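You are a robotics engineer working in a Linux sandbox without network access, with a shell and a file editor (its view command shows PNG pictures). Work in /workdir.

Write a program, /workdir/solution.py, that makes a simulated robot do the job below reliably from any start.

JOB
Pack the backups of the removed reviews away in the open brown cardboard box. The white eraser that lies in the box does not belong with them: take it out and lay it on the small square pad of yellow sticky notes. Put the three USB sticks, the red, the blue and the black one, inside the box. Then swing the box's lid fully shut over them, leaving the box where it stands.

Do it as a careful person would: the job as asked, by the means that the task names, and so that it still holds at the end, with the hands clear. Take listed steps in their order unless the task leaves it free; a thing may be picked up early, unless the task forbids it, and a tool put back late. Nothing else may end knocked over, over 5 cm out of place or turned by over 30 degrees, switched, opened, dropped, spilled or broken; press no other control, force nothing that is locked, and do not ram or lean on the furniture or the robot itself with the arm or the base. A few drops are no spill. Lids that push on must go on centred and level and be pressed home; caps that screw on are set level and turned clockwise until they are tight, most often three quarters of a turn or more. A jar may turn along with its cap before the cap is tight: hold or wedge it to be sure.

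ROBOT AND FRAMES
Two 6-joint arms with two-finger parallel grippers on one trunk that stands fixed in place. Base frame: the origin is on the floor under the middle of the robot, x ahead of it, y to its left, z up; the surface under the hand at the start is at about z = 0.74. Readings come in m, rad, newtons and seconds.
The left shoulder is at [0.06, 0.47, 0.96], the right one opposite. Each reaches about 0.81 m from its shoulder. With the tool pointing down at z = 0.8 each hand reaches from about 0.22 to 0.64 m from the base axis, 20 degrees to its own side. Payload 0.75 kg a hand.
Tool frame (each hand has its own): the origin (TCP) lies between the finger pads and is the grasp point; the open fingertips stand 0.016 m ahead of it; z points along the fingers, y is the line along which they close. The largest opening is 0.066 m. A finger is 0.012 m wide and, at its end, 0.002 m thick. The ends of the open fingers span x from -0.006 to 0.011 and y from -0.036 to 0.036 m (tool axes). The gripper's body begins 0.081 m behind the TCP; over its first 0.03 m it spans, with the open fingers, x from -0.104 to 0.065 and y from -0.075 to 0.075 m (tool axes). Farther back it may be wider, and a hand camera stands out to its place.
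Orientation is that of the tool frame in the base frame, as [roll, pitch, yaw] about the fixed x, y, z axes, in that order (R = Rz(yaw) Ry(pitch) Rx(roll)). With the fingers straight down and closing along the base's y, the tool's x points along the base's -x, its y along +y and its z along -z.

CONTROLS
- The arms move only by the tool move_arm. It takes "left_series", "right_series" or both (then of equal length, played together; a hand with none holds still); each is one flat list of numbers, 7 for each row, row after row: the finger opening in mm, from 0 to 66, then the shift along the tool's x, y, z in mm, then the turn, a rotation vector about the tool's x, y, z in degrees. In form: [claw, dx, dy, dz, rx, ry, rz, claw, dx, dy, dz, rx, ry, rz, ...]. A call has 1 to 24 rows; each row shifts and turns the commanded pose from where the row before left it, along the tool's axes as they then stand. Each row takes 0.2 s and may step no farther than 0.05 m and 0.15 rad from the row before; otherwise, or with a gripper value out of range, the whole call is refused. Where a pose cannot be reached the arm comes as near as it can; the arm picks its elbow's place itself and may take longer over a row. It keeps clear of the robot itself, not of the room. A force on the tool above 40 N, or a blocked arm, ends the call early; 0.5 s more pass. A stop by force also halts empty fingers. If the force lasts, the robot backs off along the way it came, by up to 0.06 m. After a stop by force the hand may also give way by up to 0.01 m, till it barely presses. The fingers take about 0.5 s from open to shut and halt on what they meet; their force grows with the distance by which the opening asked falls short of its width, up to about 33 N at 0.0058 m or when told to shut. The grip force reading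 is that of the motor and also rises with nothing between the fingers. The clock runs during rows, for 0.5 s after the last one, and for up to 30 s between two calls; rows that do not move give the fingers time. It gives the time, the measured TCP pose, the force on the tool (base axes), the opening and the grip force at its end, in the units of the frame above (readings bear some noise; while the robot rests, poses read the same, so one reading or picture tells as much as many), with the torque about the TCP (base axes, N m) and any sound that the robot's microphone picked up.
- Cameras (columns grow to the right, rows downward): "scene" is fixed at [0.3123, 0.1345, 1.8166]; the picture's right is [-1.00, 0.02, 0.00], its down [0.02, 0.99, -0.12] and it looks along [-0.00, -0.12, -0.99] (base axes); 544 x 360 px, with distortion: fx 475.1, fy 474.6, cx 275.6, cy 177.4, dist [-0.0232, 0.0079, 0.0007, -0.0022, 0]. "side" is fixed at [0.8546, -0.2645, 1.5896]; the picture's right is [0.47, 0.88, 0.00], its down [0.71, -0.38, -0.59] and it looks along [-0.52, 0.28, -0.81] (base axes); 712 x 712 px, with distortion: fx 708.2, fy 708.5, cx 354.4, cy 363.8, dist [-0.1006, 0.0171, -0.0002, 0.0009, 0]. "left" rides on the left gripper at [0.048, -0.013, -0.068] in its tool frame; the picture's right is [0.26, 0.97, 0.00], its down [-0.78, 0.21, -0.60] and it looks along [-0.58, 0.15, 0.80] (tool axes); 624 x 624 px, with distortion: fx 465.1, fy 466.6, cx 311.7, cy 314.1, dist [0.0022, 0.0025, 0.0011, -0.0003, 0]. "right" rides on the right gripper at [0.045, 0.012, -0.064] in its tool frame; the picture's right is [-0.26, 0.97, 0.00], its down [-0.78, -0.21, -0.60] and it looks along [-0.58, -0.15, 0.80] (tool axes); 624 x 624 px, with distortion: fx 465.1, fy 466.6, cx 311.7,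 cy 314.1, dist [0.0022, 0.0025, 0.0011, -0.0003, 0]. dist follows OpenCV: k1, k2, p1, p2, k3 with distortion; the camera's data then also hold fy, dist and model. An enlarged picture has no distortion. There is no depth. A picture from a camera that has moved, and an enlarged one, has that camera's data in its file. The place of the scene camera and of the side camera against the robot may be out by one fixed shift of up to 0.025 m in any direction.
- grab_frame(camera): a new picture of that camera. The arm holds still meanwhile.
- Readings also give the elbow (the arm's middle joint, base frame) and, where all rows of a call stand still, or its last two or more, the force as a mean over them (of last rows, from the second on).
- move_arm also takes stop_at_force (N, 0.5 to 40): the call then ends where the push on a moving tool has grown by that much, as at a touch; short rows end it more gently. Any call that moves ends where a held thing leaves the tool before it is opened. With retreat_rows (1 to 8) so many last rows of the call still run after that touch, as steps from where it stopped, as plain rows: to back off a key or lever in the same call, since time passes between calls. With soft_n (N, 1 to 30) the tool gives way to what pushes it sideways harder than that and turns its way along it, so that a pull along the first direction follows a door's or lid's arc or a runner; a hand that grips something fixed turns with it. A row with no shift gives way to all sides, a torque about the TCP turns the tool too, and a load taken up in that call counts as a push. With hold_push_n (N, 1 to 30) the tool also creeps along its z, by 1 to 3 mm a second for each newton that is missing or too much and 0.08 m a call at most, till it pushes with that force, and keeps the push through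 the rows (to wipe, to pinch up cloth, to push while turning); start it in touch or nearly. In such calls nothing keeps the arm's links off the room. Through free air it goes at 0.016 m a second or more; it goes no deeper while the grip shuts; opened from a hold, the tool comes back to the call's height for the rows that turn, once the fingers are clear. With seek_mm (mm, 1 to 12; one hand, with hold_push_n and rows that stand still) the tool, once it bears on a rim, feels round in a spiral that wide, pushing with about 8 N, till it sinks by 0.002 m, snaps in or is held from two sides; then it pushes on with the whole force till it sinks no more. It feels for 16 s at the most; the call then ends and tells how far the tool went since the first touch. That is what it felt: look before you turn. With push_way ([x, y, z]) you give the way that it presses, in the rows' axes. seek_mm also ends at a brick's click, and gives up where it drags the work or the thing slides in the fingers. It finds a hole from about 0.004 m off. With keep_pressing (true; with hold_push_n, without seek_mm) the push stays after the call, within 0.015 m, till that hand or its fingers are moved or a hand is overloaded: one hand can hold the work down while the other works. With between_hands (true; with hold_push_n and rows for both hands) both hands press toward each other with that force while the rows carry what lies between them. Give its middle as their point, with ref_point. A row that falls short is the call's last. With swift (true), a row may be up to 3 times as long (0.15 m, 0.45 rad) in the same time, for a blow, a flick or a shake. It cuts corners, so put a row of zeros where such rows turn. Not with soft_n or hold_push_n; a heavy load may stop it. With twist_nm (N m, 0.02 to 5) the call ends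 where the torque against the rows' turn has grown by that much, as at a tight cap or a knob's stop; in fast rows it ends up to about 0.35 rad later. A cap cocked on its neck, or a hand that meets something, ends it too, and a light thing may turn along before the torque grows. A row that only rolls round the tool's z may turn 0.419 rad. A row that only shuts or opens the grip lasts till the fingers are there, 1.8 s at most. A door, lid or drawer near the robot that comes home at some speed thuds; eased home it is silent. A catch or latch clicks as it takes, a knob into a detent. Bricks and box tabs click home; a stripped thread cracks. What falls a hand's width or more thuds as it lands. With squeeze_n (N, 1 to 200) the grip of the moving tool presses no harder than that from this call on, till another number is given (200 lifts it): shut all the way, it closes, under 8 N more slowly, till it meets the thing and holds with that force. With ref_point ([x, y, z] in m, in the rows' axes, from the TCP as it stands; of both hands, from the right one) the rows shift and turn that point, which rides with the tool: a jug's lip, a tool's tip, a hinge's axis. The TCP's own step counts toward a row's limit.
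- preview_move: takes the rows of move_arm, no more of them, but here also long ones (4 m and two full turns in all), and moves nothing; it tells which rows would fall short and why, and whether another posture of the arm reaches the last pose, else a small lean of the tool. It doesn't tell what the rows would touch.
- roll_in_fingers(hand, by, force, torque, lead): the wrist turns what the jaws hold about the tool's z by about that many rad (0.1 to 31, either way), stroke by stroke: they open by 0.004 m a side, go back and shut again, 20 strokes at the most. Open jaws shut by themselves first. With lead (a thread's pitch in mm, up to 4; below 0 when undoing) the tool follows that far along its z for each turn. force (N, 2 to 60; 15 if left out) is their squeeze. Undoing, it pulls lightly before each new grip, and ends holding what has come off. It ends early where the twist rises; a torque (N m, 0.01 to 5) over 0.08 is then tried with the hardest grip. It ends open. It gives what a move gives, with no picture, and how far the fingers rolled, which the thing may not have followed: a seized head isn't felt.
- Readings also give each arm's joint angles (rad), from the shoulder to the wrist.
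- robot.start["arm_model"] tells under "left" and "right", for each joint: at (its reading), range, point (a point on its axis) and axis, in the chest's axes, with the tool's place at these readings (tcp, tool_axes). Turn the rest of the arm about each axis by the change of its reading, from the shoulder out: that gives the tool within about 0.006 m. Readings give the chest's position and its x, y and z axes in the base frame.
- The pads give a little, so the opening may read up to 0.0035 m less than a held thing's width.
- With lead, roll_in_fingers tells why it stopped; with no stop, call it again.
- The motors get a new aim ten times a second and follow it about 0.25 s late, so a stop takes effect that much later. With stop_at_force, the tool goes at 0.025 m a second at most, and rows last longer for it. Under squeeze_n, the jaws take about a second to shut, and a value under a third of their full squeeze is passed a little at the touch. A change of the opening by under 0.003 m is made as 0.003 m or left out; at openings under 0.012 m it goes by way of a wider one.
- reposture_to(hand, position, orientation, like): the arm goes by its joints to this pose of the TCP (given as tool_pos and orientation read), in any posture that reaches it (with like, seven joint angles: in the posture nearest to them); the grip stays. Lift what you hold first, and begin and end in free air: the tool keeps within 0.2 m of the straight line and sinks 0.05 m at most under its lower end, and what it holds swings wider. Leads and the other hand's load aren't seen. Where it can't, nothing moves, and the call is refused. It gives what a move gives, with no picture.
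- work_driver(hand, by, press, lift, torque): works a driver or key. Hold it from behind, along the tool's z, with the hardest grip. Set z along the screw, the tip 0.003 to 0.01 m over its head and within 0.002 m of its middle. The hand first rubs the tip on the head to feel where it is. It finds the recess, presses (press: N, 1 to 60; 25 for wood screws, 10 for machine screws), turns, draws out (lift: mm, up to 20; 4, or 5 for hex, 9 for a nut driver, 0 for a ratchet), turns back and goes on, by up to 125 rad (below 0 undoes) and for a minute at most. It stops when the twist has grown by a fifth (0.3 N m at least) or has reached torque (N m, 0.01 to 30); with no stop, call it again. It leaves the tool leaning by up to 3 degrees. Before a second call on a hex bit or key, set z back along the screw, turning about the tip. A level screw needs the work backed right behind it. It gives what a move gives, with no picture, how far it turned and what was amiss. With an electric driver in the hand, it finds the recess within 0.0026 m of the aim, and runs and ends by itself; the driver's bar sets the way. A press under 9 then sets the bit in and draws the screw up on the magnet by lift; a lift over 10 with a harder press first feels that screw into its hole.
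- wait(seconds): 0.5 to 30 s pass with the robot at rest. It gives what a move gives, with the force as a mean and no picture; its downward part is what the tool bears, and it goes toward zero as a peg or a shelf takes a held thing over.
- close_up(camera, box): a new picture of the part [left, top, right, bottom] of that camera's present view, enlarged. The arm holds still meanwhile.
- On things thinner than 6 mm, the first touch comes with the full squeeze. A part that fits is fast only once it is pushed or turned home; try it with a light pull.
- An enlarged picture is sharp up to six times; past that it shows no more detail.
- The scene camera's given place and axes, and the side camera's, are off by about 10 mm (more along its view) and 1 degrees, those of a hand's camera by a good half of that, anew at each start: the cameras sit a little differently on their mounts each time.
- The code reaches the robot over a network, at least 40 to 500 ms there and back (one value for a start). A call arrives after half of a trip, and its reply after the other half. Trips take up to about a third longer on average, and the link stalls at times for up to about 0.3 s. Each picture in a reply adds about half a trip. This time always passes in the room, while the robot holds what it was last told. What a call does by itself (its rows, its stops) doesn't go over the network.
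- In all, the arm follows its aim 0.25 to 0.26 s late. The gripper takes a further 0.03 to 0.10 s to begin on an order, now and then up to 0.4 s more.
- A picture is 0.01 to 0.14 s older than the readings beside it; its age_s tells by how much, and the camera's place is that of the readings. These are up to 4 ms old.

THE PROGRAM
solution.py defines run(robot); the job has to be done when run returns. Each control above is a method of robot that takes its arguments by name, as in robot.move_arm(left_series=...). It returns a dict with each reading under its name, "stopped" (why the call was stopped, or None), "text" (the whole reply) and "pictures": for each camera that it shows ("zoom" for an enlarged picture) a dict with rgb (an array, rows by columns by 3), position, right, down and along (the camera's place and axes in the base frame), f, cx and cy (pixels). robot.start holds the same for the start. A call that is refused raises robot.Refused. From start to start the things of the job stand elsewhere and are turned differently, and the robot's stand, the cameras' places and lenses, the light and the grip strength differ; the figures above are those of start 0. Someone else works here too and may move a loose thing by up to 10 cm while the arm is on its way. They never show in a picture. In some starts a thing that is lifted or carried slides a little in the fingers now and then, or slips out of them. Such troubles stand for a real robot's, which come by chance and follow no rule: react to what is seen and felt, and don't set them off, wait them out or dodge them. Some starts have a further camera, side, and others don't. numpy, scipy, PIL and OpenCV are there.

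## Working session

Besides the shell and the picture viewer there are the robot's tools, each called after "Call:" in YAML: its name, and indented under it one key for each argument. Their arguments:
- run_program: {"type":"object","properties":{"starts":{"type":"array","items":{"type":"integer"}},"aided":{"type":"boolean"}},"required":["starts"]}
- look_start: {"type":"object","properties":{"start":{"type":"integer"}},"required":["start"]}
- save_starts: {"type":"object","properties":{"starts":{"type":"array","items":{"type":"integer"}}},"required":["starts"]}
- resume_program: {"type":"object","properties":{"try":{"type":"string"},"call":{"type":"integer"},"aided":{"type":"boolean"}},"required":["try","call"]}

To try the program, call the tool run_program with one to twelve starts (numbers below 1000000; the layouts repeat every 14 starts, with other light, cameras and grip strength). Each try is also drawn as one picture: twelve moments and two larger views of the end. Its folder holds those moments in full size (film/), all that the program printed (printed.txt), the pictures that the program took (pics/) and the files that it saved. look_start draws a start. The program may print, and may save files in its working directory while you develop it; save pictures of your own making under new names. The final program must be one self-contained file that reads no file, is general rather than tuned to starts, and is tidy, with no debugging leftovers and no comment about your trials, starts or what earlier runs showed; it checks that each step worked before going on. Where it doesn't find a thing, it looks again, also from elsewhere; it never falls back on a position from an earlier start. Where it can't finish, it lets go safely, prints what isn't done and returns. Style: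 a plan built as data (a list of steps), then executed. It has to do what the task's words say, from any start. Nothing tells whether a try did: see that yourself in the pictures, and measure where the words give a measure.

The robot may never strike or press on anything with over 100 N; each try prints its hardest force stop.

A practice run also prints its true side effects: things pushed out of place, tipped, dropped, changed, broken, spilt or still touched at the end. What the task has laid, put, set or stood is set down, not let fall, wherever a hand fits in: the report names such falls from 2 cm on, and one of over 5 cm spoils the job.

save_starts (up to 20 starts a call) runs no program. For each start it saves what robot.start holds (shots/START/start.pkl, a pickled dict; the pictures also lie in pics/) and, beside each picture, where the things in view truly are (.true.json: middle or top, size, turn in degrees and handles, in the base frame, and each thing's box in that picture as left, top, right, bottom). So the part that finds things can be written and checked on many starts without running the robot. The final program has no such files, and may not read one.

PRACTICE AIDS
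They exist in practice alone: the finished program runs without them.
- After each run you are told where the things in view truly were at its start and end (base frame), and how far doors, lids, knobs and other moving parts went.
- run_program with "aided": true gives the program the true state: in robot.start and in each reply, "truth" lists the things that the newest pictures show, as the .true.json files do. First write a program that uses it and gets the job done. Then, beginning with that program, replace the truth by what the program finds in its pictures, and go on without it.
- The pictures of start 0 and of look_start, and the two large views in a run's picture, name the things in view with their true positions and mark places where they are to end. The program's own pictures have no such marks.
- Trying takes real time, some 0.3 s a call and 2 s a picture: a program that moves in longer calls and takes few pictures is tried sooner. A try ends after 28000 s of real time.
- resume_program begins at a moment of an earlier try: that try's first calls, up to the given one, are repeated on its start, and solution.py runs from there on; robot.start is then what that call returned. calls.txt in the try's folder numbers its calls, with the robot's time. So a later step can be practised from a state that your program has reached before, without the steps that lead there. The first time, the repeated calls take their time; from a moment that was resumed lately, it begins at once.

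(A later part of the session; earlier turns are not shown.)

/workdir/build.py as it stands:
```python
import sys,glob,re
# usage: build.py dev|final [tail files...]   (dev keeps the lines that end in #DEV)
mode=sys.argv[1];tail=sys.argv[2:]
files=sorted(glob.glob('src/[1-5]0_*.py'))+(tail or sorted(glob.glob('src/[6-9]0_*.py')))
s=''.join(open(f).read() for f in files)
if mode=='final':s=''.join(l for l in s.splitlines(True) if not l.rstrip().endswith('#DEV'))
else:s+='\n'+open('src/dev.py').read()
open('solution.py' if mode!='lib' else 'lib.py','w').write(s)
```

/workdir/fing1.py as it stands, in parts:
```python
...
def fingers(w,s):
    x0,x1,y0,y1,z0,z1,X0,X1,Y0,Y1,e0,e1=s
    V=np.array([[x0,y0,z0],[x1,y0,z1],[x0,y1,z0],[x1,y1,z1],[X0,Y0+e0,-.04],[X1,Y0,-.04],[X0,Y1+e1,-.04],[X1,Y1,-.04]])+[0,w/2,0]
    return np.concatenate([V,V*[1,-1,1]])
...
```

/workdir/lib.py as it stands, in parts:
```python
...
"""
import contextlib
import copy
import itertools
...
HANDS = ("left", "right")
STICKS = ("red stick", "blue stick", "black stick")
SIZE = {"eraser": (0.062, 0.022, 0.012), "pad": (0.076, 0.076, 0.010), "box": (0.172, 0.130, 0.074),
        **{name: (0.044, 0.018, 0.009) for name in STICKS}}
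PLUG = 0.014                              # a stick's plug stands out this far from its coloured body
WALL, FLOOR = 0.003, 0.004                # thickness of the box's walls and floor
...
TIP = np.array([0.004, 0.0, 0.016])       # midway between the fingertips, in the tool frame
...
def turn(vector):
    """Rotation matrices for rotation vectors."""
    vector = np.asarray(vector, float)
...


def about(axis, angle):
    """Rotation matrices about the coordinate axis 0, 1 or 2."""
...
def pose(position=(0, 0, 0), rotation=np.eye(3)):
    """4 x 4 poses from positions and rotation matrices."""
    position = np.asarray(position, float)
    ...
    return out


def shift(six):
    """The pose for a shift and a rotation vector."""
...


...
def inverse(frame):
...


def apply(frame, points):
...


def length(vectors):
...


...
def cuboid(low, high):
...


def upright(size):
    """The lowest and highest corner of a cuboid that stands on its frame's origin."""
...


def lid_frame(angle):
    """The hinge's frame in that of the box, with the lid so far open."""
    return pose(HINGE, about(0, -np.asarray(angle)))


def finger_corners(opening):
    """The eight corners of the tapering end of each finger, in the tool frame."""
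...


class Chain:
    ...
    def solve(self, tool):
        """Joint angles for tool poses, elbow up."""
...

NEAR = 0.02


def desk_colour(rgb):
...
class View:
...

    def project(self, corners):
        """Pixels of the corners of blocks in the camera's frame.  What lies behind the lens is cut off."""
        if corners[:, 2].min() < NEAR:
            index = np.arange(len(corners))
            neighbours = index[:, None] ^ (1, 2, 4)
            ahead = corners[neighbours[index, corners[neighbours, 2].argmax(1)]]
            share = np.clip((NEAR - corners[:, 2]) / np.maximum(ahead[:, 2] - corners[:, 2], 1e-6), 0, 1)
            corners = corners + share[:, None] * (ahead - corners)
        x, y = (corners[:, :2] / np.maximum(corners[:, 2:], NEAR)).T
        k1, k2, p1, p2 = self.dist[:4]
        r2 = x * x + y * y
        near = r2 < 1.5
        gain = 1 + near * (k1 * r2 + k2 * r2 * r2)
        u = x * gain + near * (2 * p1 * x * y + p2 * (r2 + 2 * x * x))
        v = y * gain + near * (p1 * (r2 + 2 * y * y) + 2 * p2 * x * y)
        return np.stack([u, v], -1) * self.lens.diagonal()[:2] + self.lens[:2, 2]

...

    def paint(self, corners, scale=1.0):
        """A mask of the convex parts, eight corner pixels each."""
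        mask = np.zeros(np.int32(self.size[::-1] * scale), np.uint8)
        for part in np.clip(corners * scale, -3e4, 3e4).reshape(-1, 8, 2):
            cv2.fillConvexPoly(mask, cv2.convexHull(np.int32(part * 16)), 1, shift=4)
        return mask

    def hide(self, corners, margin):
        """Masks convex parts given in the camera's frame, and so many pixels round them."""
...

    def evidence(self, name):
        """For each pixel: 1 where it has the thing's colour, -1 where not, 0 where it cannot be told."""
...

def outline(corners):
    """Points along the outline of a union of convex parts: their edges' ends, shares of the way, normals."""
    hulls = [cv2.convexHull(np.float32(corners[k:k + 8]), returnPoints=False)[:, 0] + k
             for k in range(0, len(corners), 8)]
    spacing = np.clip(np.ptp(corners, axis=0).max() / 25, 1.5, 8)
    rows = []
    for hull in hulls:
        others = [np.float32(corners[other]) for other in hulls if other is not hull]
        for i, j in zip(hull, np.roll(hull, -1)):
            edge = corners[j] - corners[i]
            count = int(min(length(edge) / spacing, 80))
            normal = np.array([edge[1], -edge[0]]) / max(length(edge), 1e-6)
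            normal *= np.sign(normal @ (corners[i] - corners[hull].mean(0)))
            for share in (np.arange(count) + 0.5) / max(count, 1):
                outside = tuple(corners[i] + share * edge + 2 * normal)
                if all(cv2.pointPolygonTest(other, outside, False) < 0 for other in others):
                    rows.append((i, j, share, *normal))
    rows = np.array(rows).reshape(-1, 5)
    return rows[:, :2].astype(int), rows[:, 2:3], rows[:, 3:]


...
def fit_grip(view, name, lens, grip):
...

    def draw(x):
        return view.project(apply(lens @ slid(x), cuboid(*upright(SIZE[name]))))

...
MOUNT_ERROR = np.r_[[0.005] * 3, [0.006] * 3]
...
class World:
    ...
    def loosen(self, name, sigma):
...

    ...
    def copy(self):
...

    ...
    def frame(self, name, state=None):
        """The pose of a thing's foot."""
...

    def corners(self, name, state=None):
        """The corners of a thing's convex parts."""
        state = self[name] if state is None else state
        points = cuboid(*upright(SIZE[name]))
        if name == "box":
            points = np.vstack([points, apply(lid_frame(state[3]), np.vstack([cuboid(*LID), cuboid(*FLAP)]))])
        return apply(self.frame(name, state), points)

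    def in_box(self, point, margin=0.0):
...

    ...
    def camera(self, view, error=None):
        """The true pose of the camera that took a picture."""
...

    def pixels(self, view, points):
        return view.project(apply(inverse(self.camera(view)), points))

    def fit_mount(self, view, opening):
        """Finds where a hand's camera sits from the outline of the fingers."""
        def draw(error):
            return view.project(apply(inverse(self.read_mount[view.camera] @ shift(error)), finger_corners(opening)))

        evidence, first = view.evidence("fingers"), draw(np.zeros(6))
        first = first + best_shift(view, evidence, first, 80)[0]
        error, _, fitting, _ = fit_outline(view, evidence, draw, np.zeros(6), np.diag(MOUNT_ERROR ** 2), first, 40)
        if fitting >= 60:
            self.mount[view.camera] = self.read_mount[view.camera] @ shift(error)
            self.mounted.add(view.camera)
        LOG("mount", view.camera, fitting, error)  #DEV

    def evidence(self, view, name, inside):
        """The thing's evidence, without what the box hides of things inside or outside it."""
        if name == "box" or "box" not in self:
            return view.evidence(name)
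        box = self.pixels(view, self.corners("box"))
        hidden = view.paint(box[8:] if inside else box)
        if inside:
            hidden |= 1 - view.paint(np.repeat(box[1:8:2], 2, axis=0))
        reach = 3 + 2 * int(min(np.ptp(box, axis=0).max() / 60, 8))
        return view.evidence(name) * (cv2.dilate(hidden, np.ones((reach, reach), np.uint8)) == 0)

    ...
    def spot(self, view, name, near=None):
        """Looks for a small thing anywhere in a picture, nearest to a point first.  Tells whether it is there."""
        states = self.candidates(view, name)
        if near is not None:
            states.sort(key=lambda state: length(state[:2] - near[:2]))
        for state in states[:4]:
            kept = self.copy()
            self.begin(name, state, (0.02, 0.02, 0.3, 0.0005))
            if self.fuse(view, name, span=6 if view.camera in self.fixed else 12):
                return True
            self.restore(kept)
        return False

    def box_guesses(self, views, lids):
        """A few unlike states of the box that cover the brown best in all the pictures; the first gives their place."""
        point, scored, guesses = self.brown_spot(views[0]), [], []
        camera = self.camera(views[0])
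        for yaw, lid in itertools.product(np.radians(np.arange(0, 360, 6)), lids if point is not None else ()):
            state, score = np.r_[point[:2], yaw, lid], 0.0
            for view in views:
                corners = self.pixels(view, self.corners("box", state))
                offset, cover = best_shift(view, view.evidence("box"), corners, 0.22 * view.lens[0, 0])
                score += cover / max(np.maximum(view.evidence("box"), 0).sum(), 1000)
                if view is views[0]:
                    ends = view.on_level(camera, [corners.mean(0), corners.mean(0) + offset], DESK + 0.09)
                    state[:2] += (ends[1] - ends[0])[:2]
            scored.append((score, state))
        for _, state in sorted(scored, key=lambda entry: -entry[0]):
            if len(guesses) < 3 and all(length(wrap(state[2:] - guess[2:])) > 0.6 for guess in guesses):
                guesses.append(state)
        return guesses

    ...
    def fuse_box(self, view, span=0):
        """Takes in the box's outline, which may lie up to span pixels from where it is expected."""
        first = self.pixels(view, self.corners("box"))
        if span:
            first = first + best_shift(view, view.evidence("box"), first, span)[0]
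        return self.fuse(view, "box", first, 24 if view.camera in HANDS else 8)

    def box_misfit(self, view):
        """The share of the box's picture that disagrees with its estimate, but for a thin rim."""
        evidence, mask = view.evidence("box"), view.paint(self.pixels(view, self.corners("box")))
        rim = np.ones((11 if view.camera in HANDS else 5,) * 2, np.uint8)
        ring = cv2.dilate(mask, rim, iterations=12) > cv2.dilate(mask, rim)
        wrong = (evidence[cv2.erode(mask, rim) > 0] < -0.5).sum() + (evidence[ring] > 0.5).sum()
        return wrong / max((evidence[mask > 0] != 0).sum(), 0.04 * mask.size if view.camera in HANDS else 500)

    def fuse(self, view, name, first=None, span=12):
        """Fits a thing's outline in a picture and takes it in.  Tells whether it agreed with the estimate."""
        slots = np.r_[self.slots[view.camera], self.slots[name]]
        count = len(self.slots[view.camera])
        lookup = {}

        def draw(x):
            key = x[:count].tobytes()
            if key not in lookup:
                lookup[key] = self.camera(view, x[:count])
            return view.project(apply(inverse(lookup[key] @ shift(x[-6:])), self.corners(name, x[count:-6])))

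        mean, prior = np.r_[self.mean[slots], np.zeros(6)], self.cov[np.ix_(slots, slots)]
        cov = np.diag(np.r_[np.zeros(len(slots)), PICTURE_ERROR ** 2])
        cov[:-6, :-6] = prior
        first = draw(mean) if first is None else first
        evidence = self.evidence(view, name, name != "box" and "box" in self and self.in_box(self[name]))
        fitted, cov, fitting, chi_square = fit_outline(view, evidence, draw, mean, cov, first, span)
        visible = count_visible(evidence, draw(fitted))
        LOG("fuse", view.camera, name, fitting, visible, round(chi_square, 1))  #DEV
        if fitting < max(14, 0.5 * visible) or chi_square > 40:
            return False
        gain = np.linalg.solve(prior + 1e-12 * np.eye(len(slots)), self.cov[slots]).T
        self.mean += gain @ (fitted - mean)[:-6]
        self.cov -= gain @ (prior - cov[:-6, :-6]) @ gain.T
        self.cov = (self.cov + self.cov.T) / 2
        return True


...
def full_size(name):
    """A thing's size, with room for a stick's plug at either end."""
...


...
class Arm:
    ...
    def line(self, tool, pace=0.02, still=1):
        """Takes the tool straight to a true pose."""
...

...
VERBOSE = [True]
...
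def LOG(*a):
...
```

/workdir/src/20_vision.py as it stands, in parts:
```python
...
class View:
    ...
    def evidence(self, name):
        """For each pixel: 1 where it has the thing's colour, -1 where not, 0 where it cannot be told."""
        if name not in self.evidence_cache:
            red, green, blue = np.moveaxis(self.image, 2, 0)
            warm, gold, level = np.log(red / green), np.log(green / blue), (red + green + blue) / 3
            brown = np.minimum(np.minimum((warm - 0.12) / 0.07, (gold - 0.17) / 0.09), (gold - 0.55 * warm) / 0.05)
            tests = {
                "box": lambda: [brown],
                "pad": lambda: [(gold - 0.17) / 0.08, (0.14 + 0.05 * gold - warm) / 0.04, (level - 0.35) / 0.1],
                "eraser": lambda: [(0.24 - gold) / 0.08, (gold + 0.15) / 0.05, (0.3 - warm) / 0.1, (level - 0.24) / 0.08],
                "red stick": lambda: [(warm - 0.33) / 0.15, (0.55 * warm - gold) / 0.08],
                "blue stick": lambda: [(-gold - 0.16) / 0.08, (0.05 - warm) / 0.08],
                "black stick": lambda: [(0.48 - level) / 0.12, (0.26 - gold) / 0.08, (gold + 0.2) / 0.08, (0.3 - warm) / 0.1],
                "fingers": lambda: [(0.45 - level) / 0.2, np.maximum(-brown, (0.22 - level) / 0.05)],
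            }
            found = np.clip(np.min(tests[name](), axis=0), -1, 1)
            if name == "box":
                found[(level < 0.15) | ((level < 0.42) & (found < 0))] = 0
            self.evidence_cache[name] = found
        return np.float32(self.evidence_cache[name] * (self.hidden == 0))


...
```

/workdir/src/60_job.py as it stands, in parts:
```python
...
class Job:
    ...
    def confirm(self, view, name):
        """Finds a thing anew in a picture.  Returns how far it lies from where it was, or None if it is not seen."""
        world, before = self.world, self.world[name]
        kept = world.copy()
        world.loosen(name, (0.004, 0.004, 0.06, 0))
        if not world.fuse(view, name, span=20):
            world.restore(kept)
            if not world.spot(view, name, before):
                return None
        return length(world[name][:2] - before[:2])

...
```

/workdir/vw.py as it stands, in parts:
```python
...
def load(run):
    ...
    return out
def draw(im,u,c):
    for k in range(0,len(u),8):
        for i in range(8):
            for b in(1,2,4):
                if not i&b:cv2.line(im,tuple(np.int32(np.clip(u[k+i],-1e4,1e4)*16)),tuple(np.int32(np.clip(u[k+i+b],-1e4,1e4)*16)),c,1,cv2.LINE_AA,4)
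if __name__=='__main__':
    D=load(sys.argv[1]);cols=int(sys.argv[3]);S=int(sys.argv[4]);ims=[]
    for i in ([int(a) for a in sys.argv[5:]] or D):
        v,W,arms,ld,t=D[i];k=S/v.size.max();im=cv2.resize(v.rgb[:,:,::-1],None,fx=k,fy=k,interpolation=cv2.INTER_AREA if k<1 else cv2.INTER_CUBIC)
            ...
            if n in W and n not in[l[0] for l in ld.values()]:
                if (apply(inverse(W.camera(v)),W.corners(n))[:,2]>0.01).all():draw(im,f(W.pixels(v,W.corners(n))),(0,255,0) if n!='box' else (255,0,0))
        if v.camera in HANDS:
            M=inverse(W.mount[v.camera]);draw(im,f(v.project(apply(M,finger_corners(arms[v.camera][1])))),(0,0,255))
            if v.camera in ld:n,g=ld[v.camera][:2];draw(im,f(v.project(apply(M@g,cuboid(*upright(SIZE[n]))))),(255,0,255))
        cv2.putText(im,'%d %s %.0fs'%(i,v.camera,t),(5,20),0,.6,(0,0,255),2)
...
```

View /workdir/v/a.png

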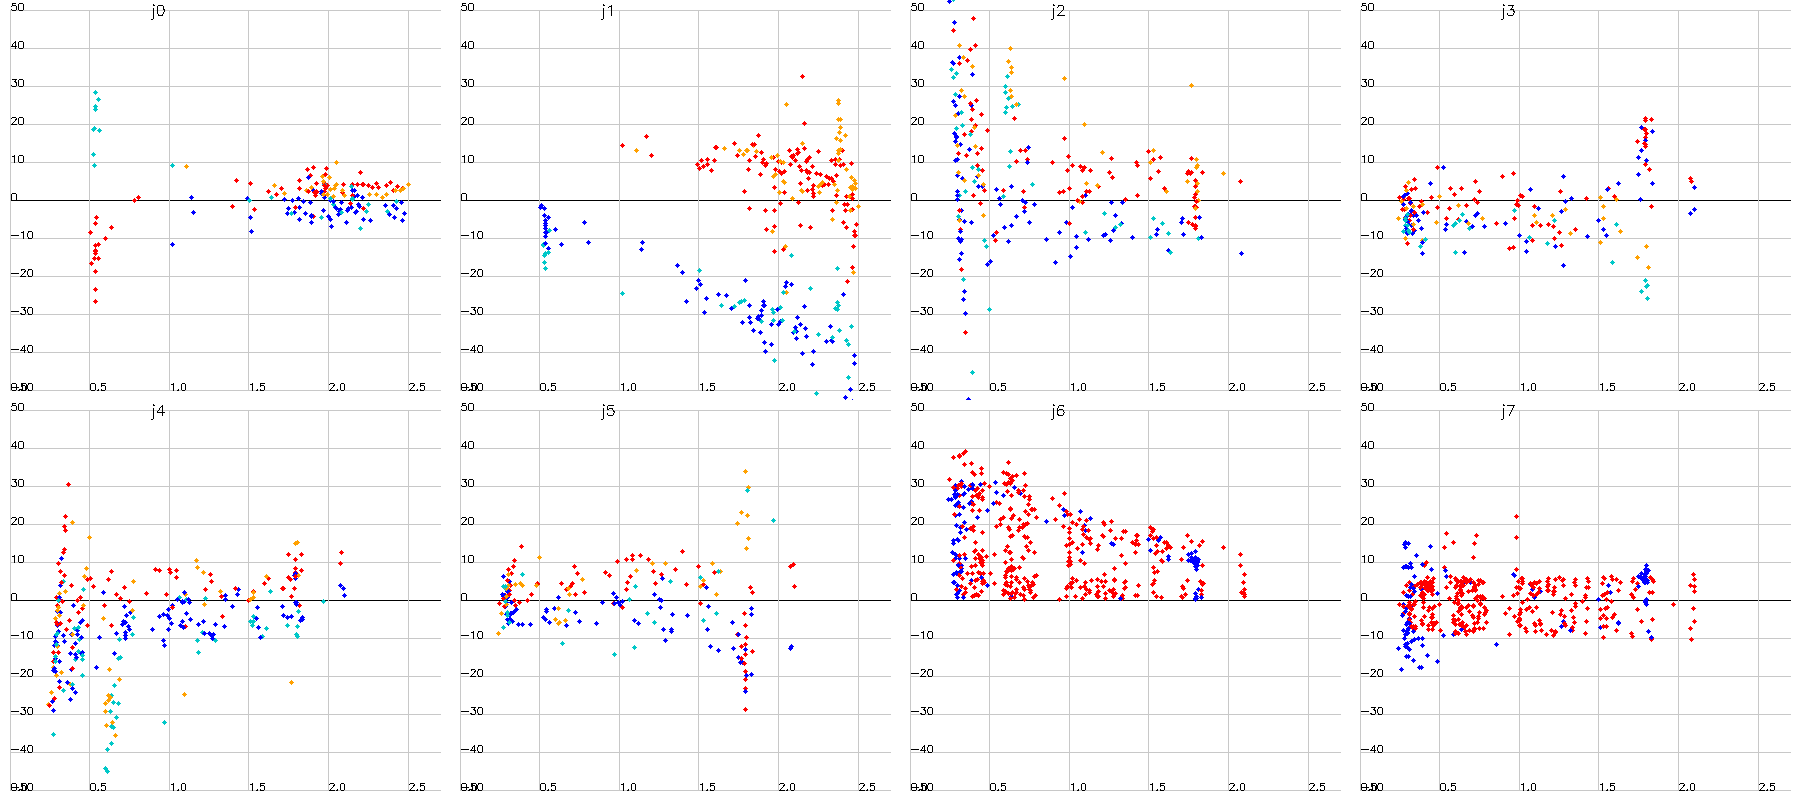

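```bash
cd /workdir && cp -r src src_011 && python3 - <<'E'
import re
def sub(f,pairs):
    s=open(f).read()
    for a,b in pairs:
        assert s.count(a)==1,(f,a,s.count(a))
        s=s.replace(a,b)
    open(f,'w').write(s)
sub('src/10_core.py',[
("(0.044, 0.018, 0.009) for name in STICKS}}\nPLUG = 0.014 ","(0.0455, 0.018, 0.009) for name in STICKS}}\nROUNDING = {\"eraser\": 0.002, \"pad\": 0.0, \"box\": 0.0, **{name: 0.004 for name in STICKS}}    # radius of the edges\nPLUG = 0.0125"),
('''def lid_frame(angle):''','''def core(name):
    """The corners of the block that, grown by the thing's rounding, gives its shape."""
    low, high = upright(SIZE[name])
    return cuboid(np.add(low, ROUNDING[name]), np.subtract(high, ROUNDING[name]))


def lid_frame(angle):'''),
])
sub('src/20_vision.py',[
('NEAR = 0.02\n','NEAR = 0.02\nCIRCLE = about(2, np.arange(16) * np.pi / 8)[:, 0, :2]\n'),
('''    def project(self, corners):
        """Pixels of the corners of blocks in the camera's frame.  What lies behind the lens is cut off."""
''','''    def project(self, corners, rounding=0.0):
        """For each block of eight corners in the camera's frame, pixels whose hull is its picture.

        A single block may be grown by rounding.  What lies behind the lens is cut off.
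        """
        blocks = len(corners) // 8
        if rounding:
            x, y, z = corners.mean(0)
            across = np.array([(z, 0, -x), (-x * y, x * x + z * z, -y * z)])
            corners = (corners + rounding * (CIRCLE @ (across / length(across)[:, None]))[:, None]).reshape(-1, 3)
'''),
("        return np.stack([u, v], -1) * self.lens.diagonal()[:2] + self.lens[:2, 2]","        return np.stack([u, v], -1).reshape(blocks, -1, 2) * self.lens.diagonal()[:2] + self.lens[:2, 2]"),
('''    def paint(self, corners, scale=1.0):
        """A mask of the convex parts, eight corner pixels each."""''','''    def paint(self, parts, scale=1.0):
        """A mask of convex parts, as project gives them."""'''),
("np.clip(corners * scale, -3e4, 3e4).reshape(-1, 8, 2):","np.clip(parts * scale, -3e4, 3e4):"),
])
s=open('src/20_vision.py').read()
s=s[:s.index('def outline(corners):')]+'''def extent(parts):
    return np.ptp(parts.reshape(-1, 2), axis=0).max()


def outline(parts):
    """Points along the outline of a union of convex parts, with their normals and the ends of their edges."""
    corners, spacing, rows = parts.reshape(-1, 2), np.clip(extent(parts) / 25, 1.5, 8), []
    hulls = [cv2.convexHull(np.float32(part), returnPoints=False)[:, 0] + k * len(part) for k, part in enumerate(parts)]
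    for hull in hulls:
        others = [np.float32(corners[other]) for other in hulls if other is not hull]
        for i, j in zip(hull, np.roll(hull, -1)):
            edge = corners[j] - corners[i]
            count = int(min(length(edge) / spacing + 0.25, 80))
            normal = np.array([edge[1], -edge[0]]) / max(length(edge), 1e-6)
            normal *= np.sign(normal @ (corners[i] - corners[hull].mean(0)))
            for point in corners[i] + np.outer(np.arange(count) + 0.5, edge) / max(count, 1):
                if all(cv2.pointPolygonTest(other, tuple(point + 2 * normal), False) < 0 for other in others):
                    rows.append((*point, *normal, i, j))
    rows = np.array(rows).reshape(-1, 6)
    return rows[:, :2], rows[:, 2:4], rows[:, 4:].astype(int)


def across_edges(image, points, normals, steps):
    """The image's values so many pixels outward from each of the points."""
    grid = np.float32(points[:, None] + np.asarray(steps)[:, None] * normals[:, None])
    return cv2.remap(image, grid[..., 0], grid[..., 1], cv2.INTER_LINEAR, borderValue=0)


def match_edges(view, evidence, parts, span):
    """Seeks the thing's edge across its expected outline, up to span pixels to either side."""
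    points, normals, ends = outline(parts)
    if not len(ends):
        return points, normals, ends
    width, steps = int(np.clip(span // 3, 3, 8)), np.arange(-span, span + 1)
    sums = np.cumsum(across_edges(evidence, points, normals, np.arange(-span - width - 1, span + width + 1)), axis=1)
    inside = (sums[:, width:-width - 1] - sums[:, :-2 * width - 1]) / width
    outside = (sums[:, width + 1:-width] - sums[:, 2 * width + 1:]) / width
    score = (inside + outside) * (inside > 0.35) * (outside > 0.35) * (1 - 0.3 * (steps / span) ** 2)
    points = points + normals * steps[score.argmax(1), None]
    profile = across_edges(view.image, points, normals, np.arange(-3, 4))
    contrast = profile[:, 0] - profile[:, -1]
    inner = np.einsum("nkc,nc->nk", profile - profile[:, -1:], contrast) / ((contrast ** 2).sum(1, keepdims=True) + 1e-6)
    points += normals * (np.clip(inner, 0, 1).sum(1, keepdims=True) - 3.5)
    good = (score.max(1) > 0.8) & (points > 4).all(1) & (points < view.size - 5).all(1)
    return points[good], normals[good], ends[good]


def count_visible(evidence, parts):
    """The number of outline points at which the picture can tell the thing from its ground."""
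    points, normals, _ = outline(parts)
    if not len(points):
        return 0
    inside, outside = across_edges(evidence, points, normals, (-3, 3)).T
    return int(((inside != 0) & (outside < 0)).sum())


def edge_errors(parts, matches):
    """How many pixels the model's edges lie outside the matched ones."""
    points, normals, ends = matches
    one, other = parts.reshape(-1, 2)[ends.T]
    across = (other - one)[:, ::-1] * (1, -1) / length(other - one)[:, None]
    return ((one - points) * across).sum(1) * np.sign((across * normals).sum(1))


Fit = collections.namedtuple("Fit", "mean cov fitting visible chi_square")


def fit_outline(view, evidence, draw, mean, cov, first=None, span=None):
    """Finds the parameters, of that prior mean and cov, for which draw() gives the outline in the picture.

    The search begins at the parts first and goes span pixels far; by default as far as the prior allows.
    The result also counts the outline's points that fit and those that could.
    """
    root = np.linalg.cholesky(cov + 1e-12 * np.eye(len(mean)))
    z, parts = np.zeros(len(mean)), draw(mean)
    if span is None:
        spread = sum((draw(mean + column).mean((0, 1)) - parts.mean((0, 1))) ** 2 for column in root.T)
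        span = int(np.clip(2.5 * np.sqrt(spread.max()), 6, min(60, max(0.4 * extent(parts), 6))))
    parts, spans = parts if first is None else first, [span]
    while spans[-1] > 4:
        spans.append(max(int(spans[-1] * 0.6), 4))
    for span in spans + [4]:
        matches = match_edges(view, evidence, parts, span)
        if len(matches[0]) < 8:
            return Fit(mean, cov, 0, 0, 0.0)
        errors = edge_errors(draw(mean + root @ z), matches)
        jacobian = np.stack([edge_errors(draw(mean + root @ (z + 1e-3 * e)), matches) - errors for e in np.eye(len(z))], 1) / 1e-3
        scale, weight = span / 5, np.ones(len(errors))
        noise = scale * max(1.0, len(errors) / 30) ** 0.5
        for _ in range(8):
            information = jacobian.T @ (jacobian * weight[:, None]) / noise ** 2 + np.eye(len(z))
            step = -np.linalg.solve(information, jacobian.T @ (weight * errors) / noise ** 2 + z)
            weight = 1 / (1 + ((errors + jacobian @ step) / scale) ** 2)
        z = z + step
        parts = draw(mean + root @ z)
    fitting = int((np.abs(edge_errors(parts, matches)) < 1.5).sum())
    return Fit(mean + root @ z, root @ np.linalg.inv(information) @ root.T, fitting, count_visible(evidence, parts), z @ z)


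def best_shift(view, evidence, parts, span):
    """The shift of at most span pixels at which the parts cover the most evidence, and that amount."""
    scale = 0.25 if extent(parts) > 150 else 0.5
    mask = np.float32(view.paint(parts, scale))
    small = cv2.resize(evidence, mask.shape[::-1], interpolation=cv2.INTER_AREA)
    pad = int(span * scale)
    cover = cv2.matchTemplate(np.pad(small, pad), mask, cv2.TM_CCORR)
    _, amount, _, place = cv2.minMaxLoc(cover)
    return (np.array(place) - pad) / scale, amount / scale ** 2


def fit_grip(view, name, lens, grip):
    """The pose in the tool frame of a held thing, which may have slid or turned between the fingers."""
    def slid(x):
        return pose(TIP + x[:3], turn(x[3:])) @ pose(-TIP) @ grip

    def draw(x):
        return view.project(apply(lens @ slid(x), core(name)), ROUNDING[name])

    spread = np.diag(np.square([0.006, 0.0007, 0.002, 0.02, 0.1, 0.02]))
    fit = fit_outline(view, view.evidence(name), draw, np.zeros(6), spread, span=36)
    LOG("grip", name, *fit[2:4], "%.1f" % fit.chi_square, fit.mean)  #DEV
    return slid(fit.mean) if fit.fitting > max(20, 0.6 * fit.visible) and fit.chi_square < 30 else grip

'''
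open('src/20_vision.py','w').write(s)
sub('src/10_core.py',[("import contextlib\n","import collections\nimport contextlib\n")])
sub('src/30_world.py',[
('''        """The corners of a thing's convex parts."""
        state = self[name] if state is None else state
        points = cuboid(*upright(SIZE[name]))
''','''        """The corners of a thing's blocks."""
        state = self[name] if state is None else state
        points = core(name)
'''),
('''    def pixels(self, view, points):
        return view.project(apply(inverse(self.camera(view)), points))
''','''    def pixels(self, view, name, state=None):
        return view.project(apply(inverse(self.camera(view)), self.corners(name, state)), ROUNDING[name])
'''),
('''        error, _, fitting, _ = fit_outline(view, evidence, draw, np.zeros(6), np.diag(MOUNT_ERROR ** 2), first, 40)
        if fitting >= 60:
            self.mount[view.camera] = self.read_mount[view.camera] @ shift(error)''','''        fit = fit_outline(view, evidence, draw, np.zeros(6), np.diag(MOUNT_ERROR ** 2), first, 40)
        if fit.fitting >= 60:
            self.mount[view.camera] = self.read_mount[view.camera] @ shift(fit.mean)'''),
('LOG("mount", view.camera, fitting, error)','LOG("mount", view.camera, fit.fitting, fit.mean)'),
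('''        box = self.pixels(view, self.corners("box"))
        hidden = view.paint(box[8:] if inside else box)
        if inside:
            hidden |= 1 - view.paint(np.repeat(box[1:8:2], 2, axis=0))
        reach = 3 + 2 * int(min(np.ptp(box, axis=0).max() / 60, 8))''','''        box = self.pixels(view, "box")
        hidden = view.paint(box[1:] if inside else box)
        if inside:
            hidden |= 1 - view.paint(box[:1, 1::2])
        reach = 3 + 2 * int(min(extent(box) / 60, 8))'''),
('''            if self.fuse(view, name, span=6 if view.camera in self.fixed else 12):''','''            if self.fuse(view, name):'''),
('''                corners = self.pixels(view, self.corners("box", state))
                offset, cover = best_shift(view, view.evidence("box"), corners, 0.22 * view.lens[0, 0])''','''                parts = self.pixels(view, "box", state)
                offset, cover = best_shift(view, view.evidence("box"), parts, 0.22 * view.lens[0, 0])'''),
("[corners.mean(0), corners.mean(0) + offset]","parts.mean((0, 1)) + np.outer((0, 1), offset)"),
('first = self.pixels(view, self.corners("box"))','first = self.pixels(view, "box")'),
('view.paint(self.pixels(view, self.corners("box")))','view.paint(self.pixels(view, "box"))'),
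("def fuse(self, view, name, first=None, span=12):","def fuse(self, view, name, first=None, span=None):"),
("self.corners(name, x[count:-6])))\n","self.corners(name, x[count:-6])), ROUNDING[name])\n"),
('''        first = draw(mean) if first is None else first
''',''),
('''        fitted, cov, fitting, chi_square = fit_outline(view, evidence, draw, mean, cov, first, span)
        visible = count_visible(evidence, draw(fitted))
        LOG("fuse", view.camera, name, fitting, visible, round(chi_square, 1))  #DEV
        if fitting < max(14, 0.5 * visible) or chi_square > 40:
            return False
''','''        fit = fit_outline(view, evidence, draw, mean, cov, first, span)
        if name in STICKS and fit.fitting < 0.9 * fit.visible:    # a dark plug may have been taken for the body's end
            x, y, yaw, height = fit.mean[count:-6]
            for slide in (-PLUG, PLUG):
                first = draw(np.r_[fit.mean[:count], x + slide * np.cos(yaw), y + slide * np.sin(yaw), yaw, height, fit.mean[-6:]])
                fit = max(fit, fit_outline(view, evidence, draw, mean, cov, first, int(4 + extent(first) / 20)), key=lambda fit: fit.fitting)
        LOG("fuse", view.camera, name, *fit[2:4], round(fit.chi_square, 1))  #DEV
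        if fit.fitting < max(14, 0.5 * fit.visible) or fit.chi_square > 40:
            return False
'''),
("gain @ (fitted - mean)[:-6]","gain @ (fit.mean - mean)[:-6]"),
("(prior - cov[:-6, :-6])","(prior - fit.cov[:-6, :-6])"),
])
sub('src/60_job.py',[("world.fuse(view, name, span=20)","world.fuse(view, name)")])
s=open('vw.py').read()
s=s[:s.index('def draw')]+'''def draw(im,u,c):
    for p in u:
        if len(p)>8:
            cv2.polylines(im,[cv2.convexHull(np.int32(np.clip(p,-1e4,1e4)*16))],True,c,1,cv2.LINE_AA,4);continue
        for i in range(8):
            for b in(1,2,4):
                if not i&b:cv2.line(im,tuple(np.int32(np.clip(p[i],-1e4,1e4)*16)),tuple(np.int32(np.clip(p[i+b],-1e4,1e4)*16)),c,1,cv2.LINE_AA,4)
'''+s[s.index("if __name__"):].replace("W.pixels(v,W.corners(n))","W.pixels(v,n)").replace("v.project(apply(M@g,cuboid(*upright(SIZE[n]))))","v.project(apply(M@g,core(n)),ROUNDING[n])")
open('vw.py','w').write(s)
E
python3 build.py lib /dev/null; cat > t7.py <<'E'
# refit the small things in the hand pictures of earlier runs
from vw import *
import lib
L=[]
lib.LOG=lambda *a:L.append(a)
for run in sys.argv[1:]:
  D=load(run)
  for i,(v,W,arms,ld,t) in D.items():
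    if v.camera not in HANDS: continue
    cam=W.camera(v);M=inverse(W.mount[v.camera]);v.hide(apply(M,finger_corners(arms[v.camera][1])),7)
    if v.camera in ld:
        n,g=ld[v.camera][:2];L.clear();g=fit_grip(v,n,M,g);print(i,*L[-1]);v.hide(apply(M@g,cuboid(*upright(full_size(n)))),15)
    for n in STICKS+('eraser','pad'):
        if n not in W or n in [l[0] for l in ld.values()]: continue
        c=apply(inverse(cam)@W.frame(n),[(0,0,0.005)])[0]
        if not(0.05<c[2]<0.2) or abs(c[0])>.5*c[2] or abs(c[1])>.6*c[2]: continue
        K=W.copy();K.loosen(n,(.004,.004,.06,0));L.clear();t0=time.time();ok=K.fuse(v,n)
        print(i,*L[-1],ok,'moved',np.round((K[n]-W[n])[:2]*1000,1),'dz %.1f'%((K.camera(v)-cam)[2,3]*1000),'%.2fs'%(time.time()-t0))
E
python3 t7.py runs/011_start22 runs/011_start15
```

```text
21 fuse left eraser 41 59 0.3 True moved [ 0.8 -0.5] dz 0.1 0.06s
32 fuse left eraser 57 61 1.7 True moved [ 0.1 -0.6] dz -0.3 0.06s
47 grip eraser 62 64 2.7 [ 0.0035  0.     -0.0031 -0.0013 -0.0011  0.001 ]
52 grip eraser 48 49 1.6 [ 0.0005 -0.0004 -0.0022  0.0001  0.0127  0.0068]
52 fuse left pad 85 85 3.4 True moved [-1.8 -6.1] dz -0.9 0.05s
70 fuse left eraser 48 64 0.8 True moved [0.7 0.6] dz -0.3 0.06s
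70 fuse left pad 94 96 0.9 True moved [-0.  -0.1] dz -0.3 0.05s
73 fuse left red stick 64 65 0.8 True moved [ 1.4 -3.5] dz -0.2 0.06s
81 fuse left red stick 65 65 3.9 True moved [ 0.1 -0.1] dz -0.4 0.05s
95 grip red stick 46 47 1.2 [ 0.0014 -0.0001 -0.0016 -0.0009  0.0301 -0.0117]
100 grip red stick 45 47 0.9 [ 0.0005 -0.     -0.0014  0.0053 -0.0049 -0.0121]
117 fuse left red stick 41 64 1.8 True moved [ 0.4 -0.8] dz 0.2 0.11s
133 fuse right blue stick 63 63 5.7 True moved [1.9 2.2] dz -1.7 0.06s
143 fuse right blue stick 65 65 16.5 True moved [0.2 1.7] dz -1.8 0.05s
156 grip blue stick 46 46 1.7 [ 0.0043  0.0002 -0.0019  0.0058  0.0098  0.0043]
159 grip blue stick 46 46 9.4 [ 0.0018  0.0007 -0.0055  0.0004  0.0428  0.0146]
170 fuse right blue stick 65 65 14.4 True moved [ 0.1 -0.9] dz -1.8 0.06s
174 fuse left blue stick 66 66 4.5 True moved [-1.6  0.4] dz -0.9 0.05s
184 fuse left blue stick 67 67 12.4 True moved [-0.4 -0.2] dz -1.1 0.05s
197 grip blue stick 46 46 3.2 [ 0.0007 -0.0002 -0.002   0.0053 -0.005  -0.0285]
202 grip blue stick 44 45 4.9 [ 0.0008 -0.0001 -0.0038  0.0104  0.0667 -0.0142]
202 fuse left red stick 59 62 0.1 True moved [-0.9  0.2] dz -0.0 0.06s
216 fuse left red stick 55 59 1.2 True moved [-0.9  1.3] dz -0.1 0.05s
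216 fuse left blue stick 62 63 1.4 True moved [0.  1.9] dz -0.1 0.06s
221 fuse right black stick 59 60 6.6 True moved [1.2 1.9] dz -1.5 0.05s
231 fuse right black stick 55 60 12.3 True moved [-0.1  0.1] dz -1.5 0.06s
244 fuse right black stick 55 58 13.9 True moved [11.9  1.8] dz -0.4 0.05s
248 fuse right black stick 55 58 2.9 True moved [-3.9  7. ] dz -0.5 0.06s
260 fuse right black stick 54 56 29.9 True moved [-7.  13.2] dz -1.3 0.11s
273 fuse right black stick 39 48 7.0 True moved [-4.4  7.6] dz -0.3 0.11s
284 fuse right black stick 38 43 16.8 True moved [-5.5  9.9] dz -0.6 0.11s
298 fuse right black stick 38 49 8.1 True moved [-4.3  8.3] dz -0.3 0.11s
307 fuse right black stick 40 53 25.2 True moved [-7.1 13.3] dz -0.6 0.11s
321 fuse right black stick 52 55 17.3 True moved [-7.3 13.8] dz -0.3 0.11s
330 fuse right black stick 22 37 9.9 True moved [-4.2  8.1] dz -0.3 0.11s
347 fuse right black stick 58 61 22.1 True moved [-6.7 13.6] dz -0.9 0.11s
352 fuse right black stick 30 46 22.8 True moved [-4.8 11.6] dz -0.6 0.11s
21 fuse left eraser 45 53 1.6 True moved [-1.8 -4.9] dz 0.3 0.05s
30 fuse left eraser 43 57 1.0 True moved [ 0.1 -0.4] dz 0.2 0.05s
45 grip eraser 65 66 2.3 [ 0.002   0.     -0.0027  0.0037 -0.0058 -0.0123]
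49 grip eraser 34 35 1.8 [ 0.0004 -0.0005 -0.0022  0.0003  0.0017  0.0052]
49 fuse left pad 30 31 3.8 True moved [ 1.9 -4.8] dz -1.7 0.05s
61 fuse left eraser 42 52 0.1 True moved [0.2 0.4] dz -0.1 0.06s
61 fuse left pad 65 75 2.3 True moved [-9.3 -4.1] dz 0.1 0.05s
64 fuse left red stick 59 59 2.7 True moved [-5.7 -5.6] dz -0.1 0.06s
74 fuse left red stick 65 65 1.5 True moved [ 0.7 -0.4] dz -0.2 0.05s
87 grip red stick 46 44 0.8 [-0.001  -0.0002 -0.0016 -0.0004  0.0139 -0.0032]
91 grip red stick 47 46 10.4 [ 0.0005 -0.0006 -0.0036  0.0097  0.1411 -0.0402]
108 fuse left red stick 61 65 0.1 True moved [-0.   0.5] dz 0.1 0.06s
113 fuse left blue stick 66 67 3.6 True moved [ 1.6 -3.6] dz -1.0 0.06s
125 fuse left blue stick 66 66 12.0 True moved [-1.6  0.6] dz -1.0 0.05s
135 grip blue stick 43 43 3.1 [ 0.0044 -0.     -0.0022 -0.0085 -0.0061  0.0218]
140 grip blue stick 42 43 16.4 [ 0.0023 -0.0012 -0.0069 -0.0138  0.0446 -0.0185]
153 fuse left blue stick 56 58 1.7 True moved [ 1.1 -0.1] dz -0.2 0.06s
167 fuse right black stick 42 55 3.9 True moved [ 0.9 -1.3] dz -1.1 0.12s
175 fuse right black stick 34 53 13.0 True moved [-0.  -0.1] dz -1.5 0.12s
183 grip black stick 24 50 14.8 [ 0.0021 -0.0024  0.0008 -0.0013 -0.167  -0.0126]
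187 grip black stick 11 39 5.1 [-0.0024 -0.0009  0.0012  0.0091 -0.1709 -0.0008]
187 fuse right red stick 19 27 2.0 True moved [ 1.5 -0.8] dz 0.7 0.08s
187 fuse right blue stick 67 67 2.5 True moved [-2.  -1.7] dz -0.9 0.05s
203 fuse right red stick 52 69 0.3 True moved [ 0.2 -0.6] dz 0.2 0.11s
203 fuse right blue stick 0 0 0.0 False moved [0. 0.] dz 0.0 0.01s
203 fuse right black stick 34 64 1.3 True moved [5.4 0.9] dz 0.4 0.12s
```

```bash
cd /workdir && cat > evv.py <<'E'
# usage: evv.py out cols run:idx:name ...   picture with fit, and evidence
from vw import *
import lib
lib.VERBOSE[0]=False
cache={};ims=[];S=int(os.environ.get('S',230))
for a in sys.argv[3:]:
    run,i,n=a.split(':');n={'k':'black stick','r':'red stick','b':'blue stick','e':'eraser','p':'pad'}[n]
    if run not in cache:cache[run]=load('runs/'+run)
    v,W,arms,ld,t=cache[run][int(i)];K=W.copy();held=False
    if v.camera in HANDS:
        M=inverse(W.mount[v.camera]);v.hide(apply(M,finger_corners(arms[v.camera][1])),7);held=v.camera in ld and ld[v.camera][0]==n
    if held:
        g=fit_grip(v,n,M,ld[v.camera][1]);u=v.project(apply(M@g,core(n)),ROUNDING[n]);ev=v.evidence(n)
    else:
        if n in K:K.loosen(n,(.004,.004,.06,0));K.fuse(v,n)
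        elif not K.spot(v,n):print('not spotted',a);continue
        u=K.pixels(v,n);ev=K.evidence(v,n,K.in_box(K[n]))
    c=u.mean((0,1));r=extent(u)*.8;k=S/2/r;A=np.float32([[k,0,S/2-k*c[0]],[0,k,S/2-k*c[1]]])
    p=cv2.warpAffine(np.uint8(255*(v.rgb[:,:,::-1]/255)**.7),A,(S,S),flags=cv2.INTER_CUBIC);e=cv2.warpAffine(cv2.cvtColor(np.uint8(127.5+127*ev),cv2.COLOR_GRAY2BGR),A,(S,S))
    draw(e,(u-c)*k+S/2,(0,0,255));cv2.putText(p,a[-9:],(3,15),0,.5,(0,0,255));ims.append(np.vstack([p,e]))
cols=int(sys.argv[2])
while len(ims)%cols:ims.append(ims[0]*0)
cv2.imwrite(sys.argv[1],np.vstack([np.hstack(ims[i:i+cols]) for i in range(0,len(ims),cols)]))
E
A=011_start15;B=011_start22;python3 evv.py v/a.png 7 $A:167:k $A:175:k $A:183:k $A:187:k $A:203:k $A:212:k $A:30:e $B:284:k $B:330:k $B:352:k $B:117:r $B:21:e $B:70:e $A:203:r
```

```text
not spotted 011_start15:212:k
```

View /workdir/v/a.png

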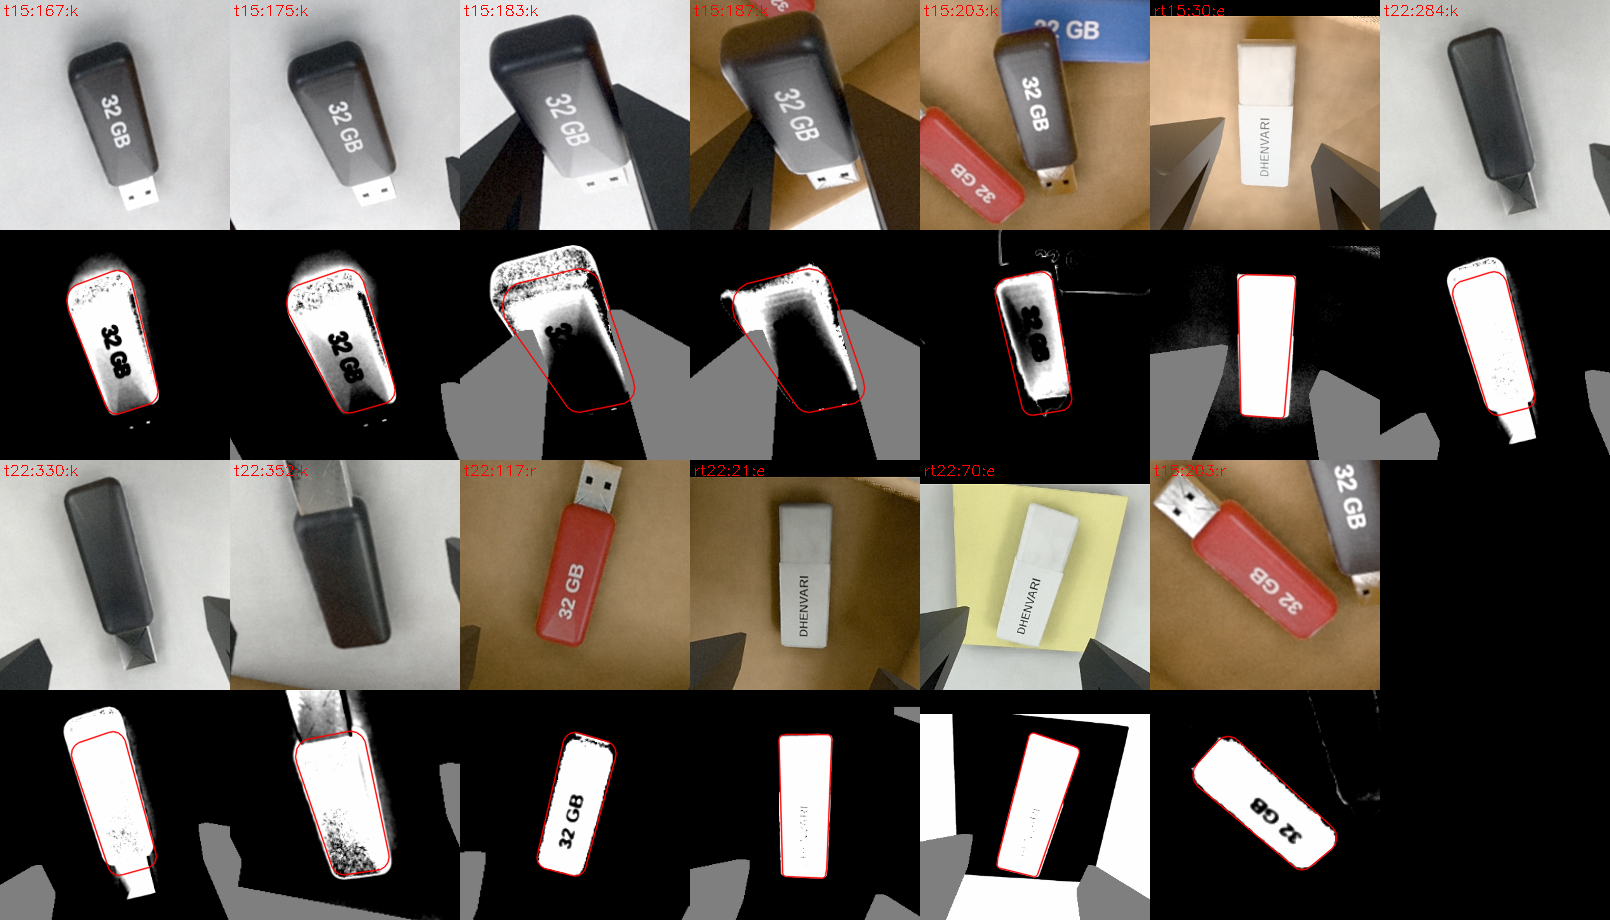

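```bash
cd /workdir && cat > sub.py <<'E'
def sub(f,pairs):
    s=open(f).read()
    for a,b in pairs:
        assert s.count(a)==1,(f,a,s.count(a))
        s=s.replace(a,b)
    open(f,'w').write(s)
def block(f,a,b,new):
    s=open(f).read();i=s.index(a);j=s.index(b,i+1) if b else len(s)
    open(f,'w').write(s[:i]+new+s[j:])
E
python3 - <<'E'
from sub import *
block('src/20_vision.py','def match_edges','def count_visible','''def match_edges(view, evidence, parts, span):
    """Seeks the thing's edge up to span pixels across its expected outline: the sharpest step near where its colour ends."""
    points, normals, ends = outline(parts)
    if not len(ends):
        return points, normals, ends
    width, slack = int(np.clip(span // 3, 3, 8)), int(np.clip(extent(parts) / 25, 1, 6))
    reach, steps = span + slack + width, np.arange(-span, span + 1)
    sums = np.cumsum(across_edges(evidence, points, normals, np.arange(-reach - 1, reach + 1)), axis=1)
    inside = (sums[:, width:-width - 1] - sums[:, :-2 * width - 1]) / width
    outside = (sums[:, width + 1:-width] - sums[:, 2 * width + 1:]) / width
    change = (inside + outside) * (inside > 0.35) * (outside > 0.35)
    change = cv2.dilate(change, np.ones((1, 2 * slack + 1), np.uint8))[:, slack:-slack]
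    profile = np.sqrt(across_edges(view.image, points, normals, np.arange(-span - 2, span + 3)))
    sharpness = length(profile[:, 4:] + profile[:, 3:-1] - profile[:, 1:-3] - profile[:, :-4])
    best = (change * np.sqrt(sharpness) * (1 - 0.3 * (steps / span) ** 2)).argmax(1)
    points = points + normals * steps[best, None]
    profile = across_edges(view.image, points, normals, np.arange(-3, 4))
    contrast = profile[:, 0] - profile[:, -1]
    inner = np.einsum("nkc,nc->nk", profile - profile[:, -1:], contrast) / ((contrast ** 2).sum(1, keepdims=True) + 1e-6)
    points += normals * (np.clip(inner, 0, 1).sum(1, keepdims=True) - 3.5)
    good = (change[np.arange(len(best)), best] > 0.8) & (points > 4).all(1) & (points < view.size - 5).all(1)
    return points[good], normals[good], ends[good]


''')
sub('src/20_vision.py',[('''"black stick": lambda: [(0.48 - level) / 0.12, (0.26 - gold) / 0.08, (gold + 0.2) / 0.08, (0.3 - warm) / 0.1],''',
'''"black stick": lambda: [(0.48 - level) / 0.12, (0.26 + murk - gold) / 0.08, (gold + 0.2 + murk / 3) / 0.08, (0.3 + murk / 2 - warm) / 0.1],'''),
("            tests = {","            murk = 5 * np.maximum(0.2 - level, 0)\n            tests = {")])
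E
python3 build.py lib /dev/null;python3 t7.py runs/011_start22 runs/011_start15 runs/011_start19 > v/t7.txt; awk '{ if ($2=="grip") {n=($3=="eraser")?4:5} else {n=($4=="eraser"||$4=="pad")?5:6}; if ($n<0.85*$(n+1) || $n==0) print}' v/t7.txt; wc -l v/t7.txt;A=011_start15;B=011_start22;python3 evv.py v/a.png 7 $A:167:k $A:175:k $A:183:k $A:187:k $A:203:k $A:212:k $A:30:e $B:284:k $B:330:k $B:352:k $B:117:r $B:21:e $B:70:e $A:203:r
```

```text
21 fuse left eraser 42 59 0.3 True moved [ 0.7 -0.5] dz 0.1 0.07s
70 fuse left eraser 48 64 0.6 True moved [0.7 0.6] dz -0.3 0.07s
117 fuse left red stick 51 64 0.1 True moved [ 0.2 -0.3] dz -0.0 0.13s
202 fuse left red stick 45 61 0.1 True moved [-0.8  0.3] dz -0.0 0.12s
216 fuse left red stick 46 60 0.3 True moved [-0.8  1.5] dz -0.0 0.12s
284 fuse right black stick 34 44 12.0 True moved [-5.1  9.1] dz -0.5 0.12s
298 fuse right black stick 43 51 1.7 True moved [-1.5  3.1] dz -0.2 0.12s
307 fuse right black stick 27 39 10.6 True moved [-5.  9.] dz -0.3 0.12s
330 fuse right black stick 30 37 19.3 True moved [-6.3 12. ] dz -0.4 0.13s
352 fuse right black stick 40 49 22.9 True moved [-4.9 11.6] dz -0.6 0.12s
61 fuse left eraser 42 53 0.1 True moved [0.2 0.4] dz -0.1 0.08s
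108 fuse left red stick 48 65 0.0 True moved [0.2 0.5] dz 0.0 0.12s
167 fuse right black stick 42 54 3.1 True moved [ 1.2 -1.2] dz -1.0 0.13s
175 fuse right black stick 36 53 10.5 True moved [-0.3 -0.2] dz -1.4 0.12s
183 grip black stick 29 44 12.0 [ 0.0058  0.0004 -0.0059  0.0241 -0.0679  0.0044]
187 grip black stick 16 32 0.2 [-0.0006 -0.0001 -0.0008  0.0035  0.0009  0.0021]
203 fuse right blue stick 0 0 0.0 False moved [0. 0.] dz 0.0 0.01s
203 fuse right black stick 43 60 3.2 True moved [2.9 1. ] dz 0.8 0.12s
21 fuse left eraser 43 54 4.2 True moved [-2.3 -3.3] dz -1.7 0.06s
63 fuse left eraser 39 51 5.0 True moved [-0.2  1.3] dz -1.0 0.06s
63 fuse left pad 65 90 0.8 True moved [-0.8 -0.2] dz -0.1 0.05s
169 fuse right black stick 54 64 4.0 True moved [-1.4  1.8] dz -1.2 0.11s
190 grip black stick 40 50 2.8 [ 0.0005 -0.0003 -0.0016 -0.0126  0.0813  0.0187]
91 v/t7.txt
not spotted 011_start15:212:k
```

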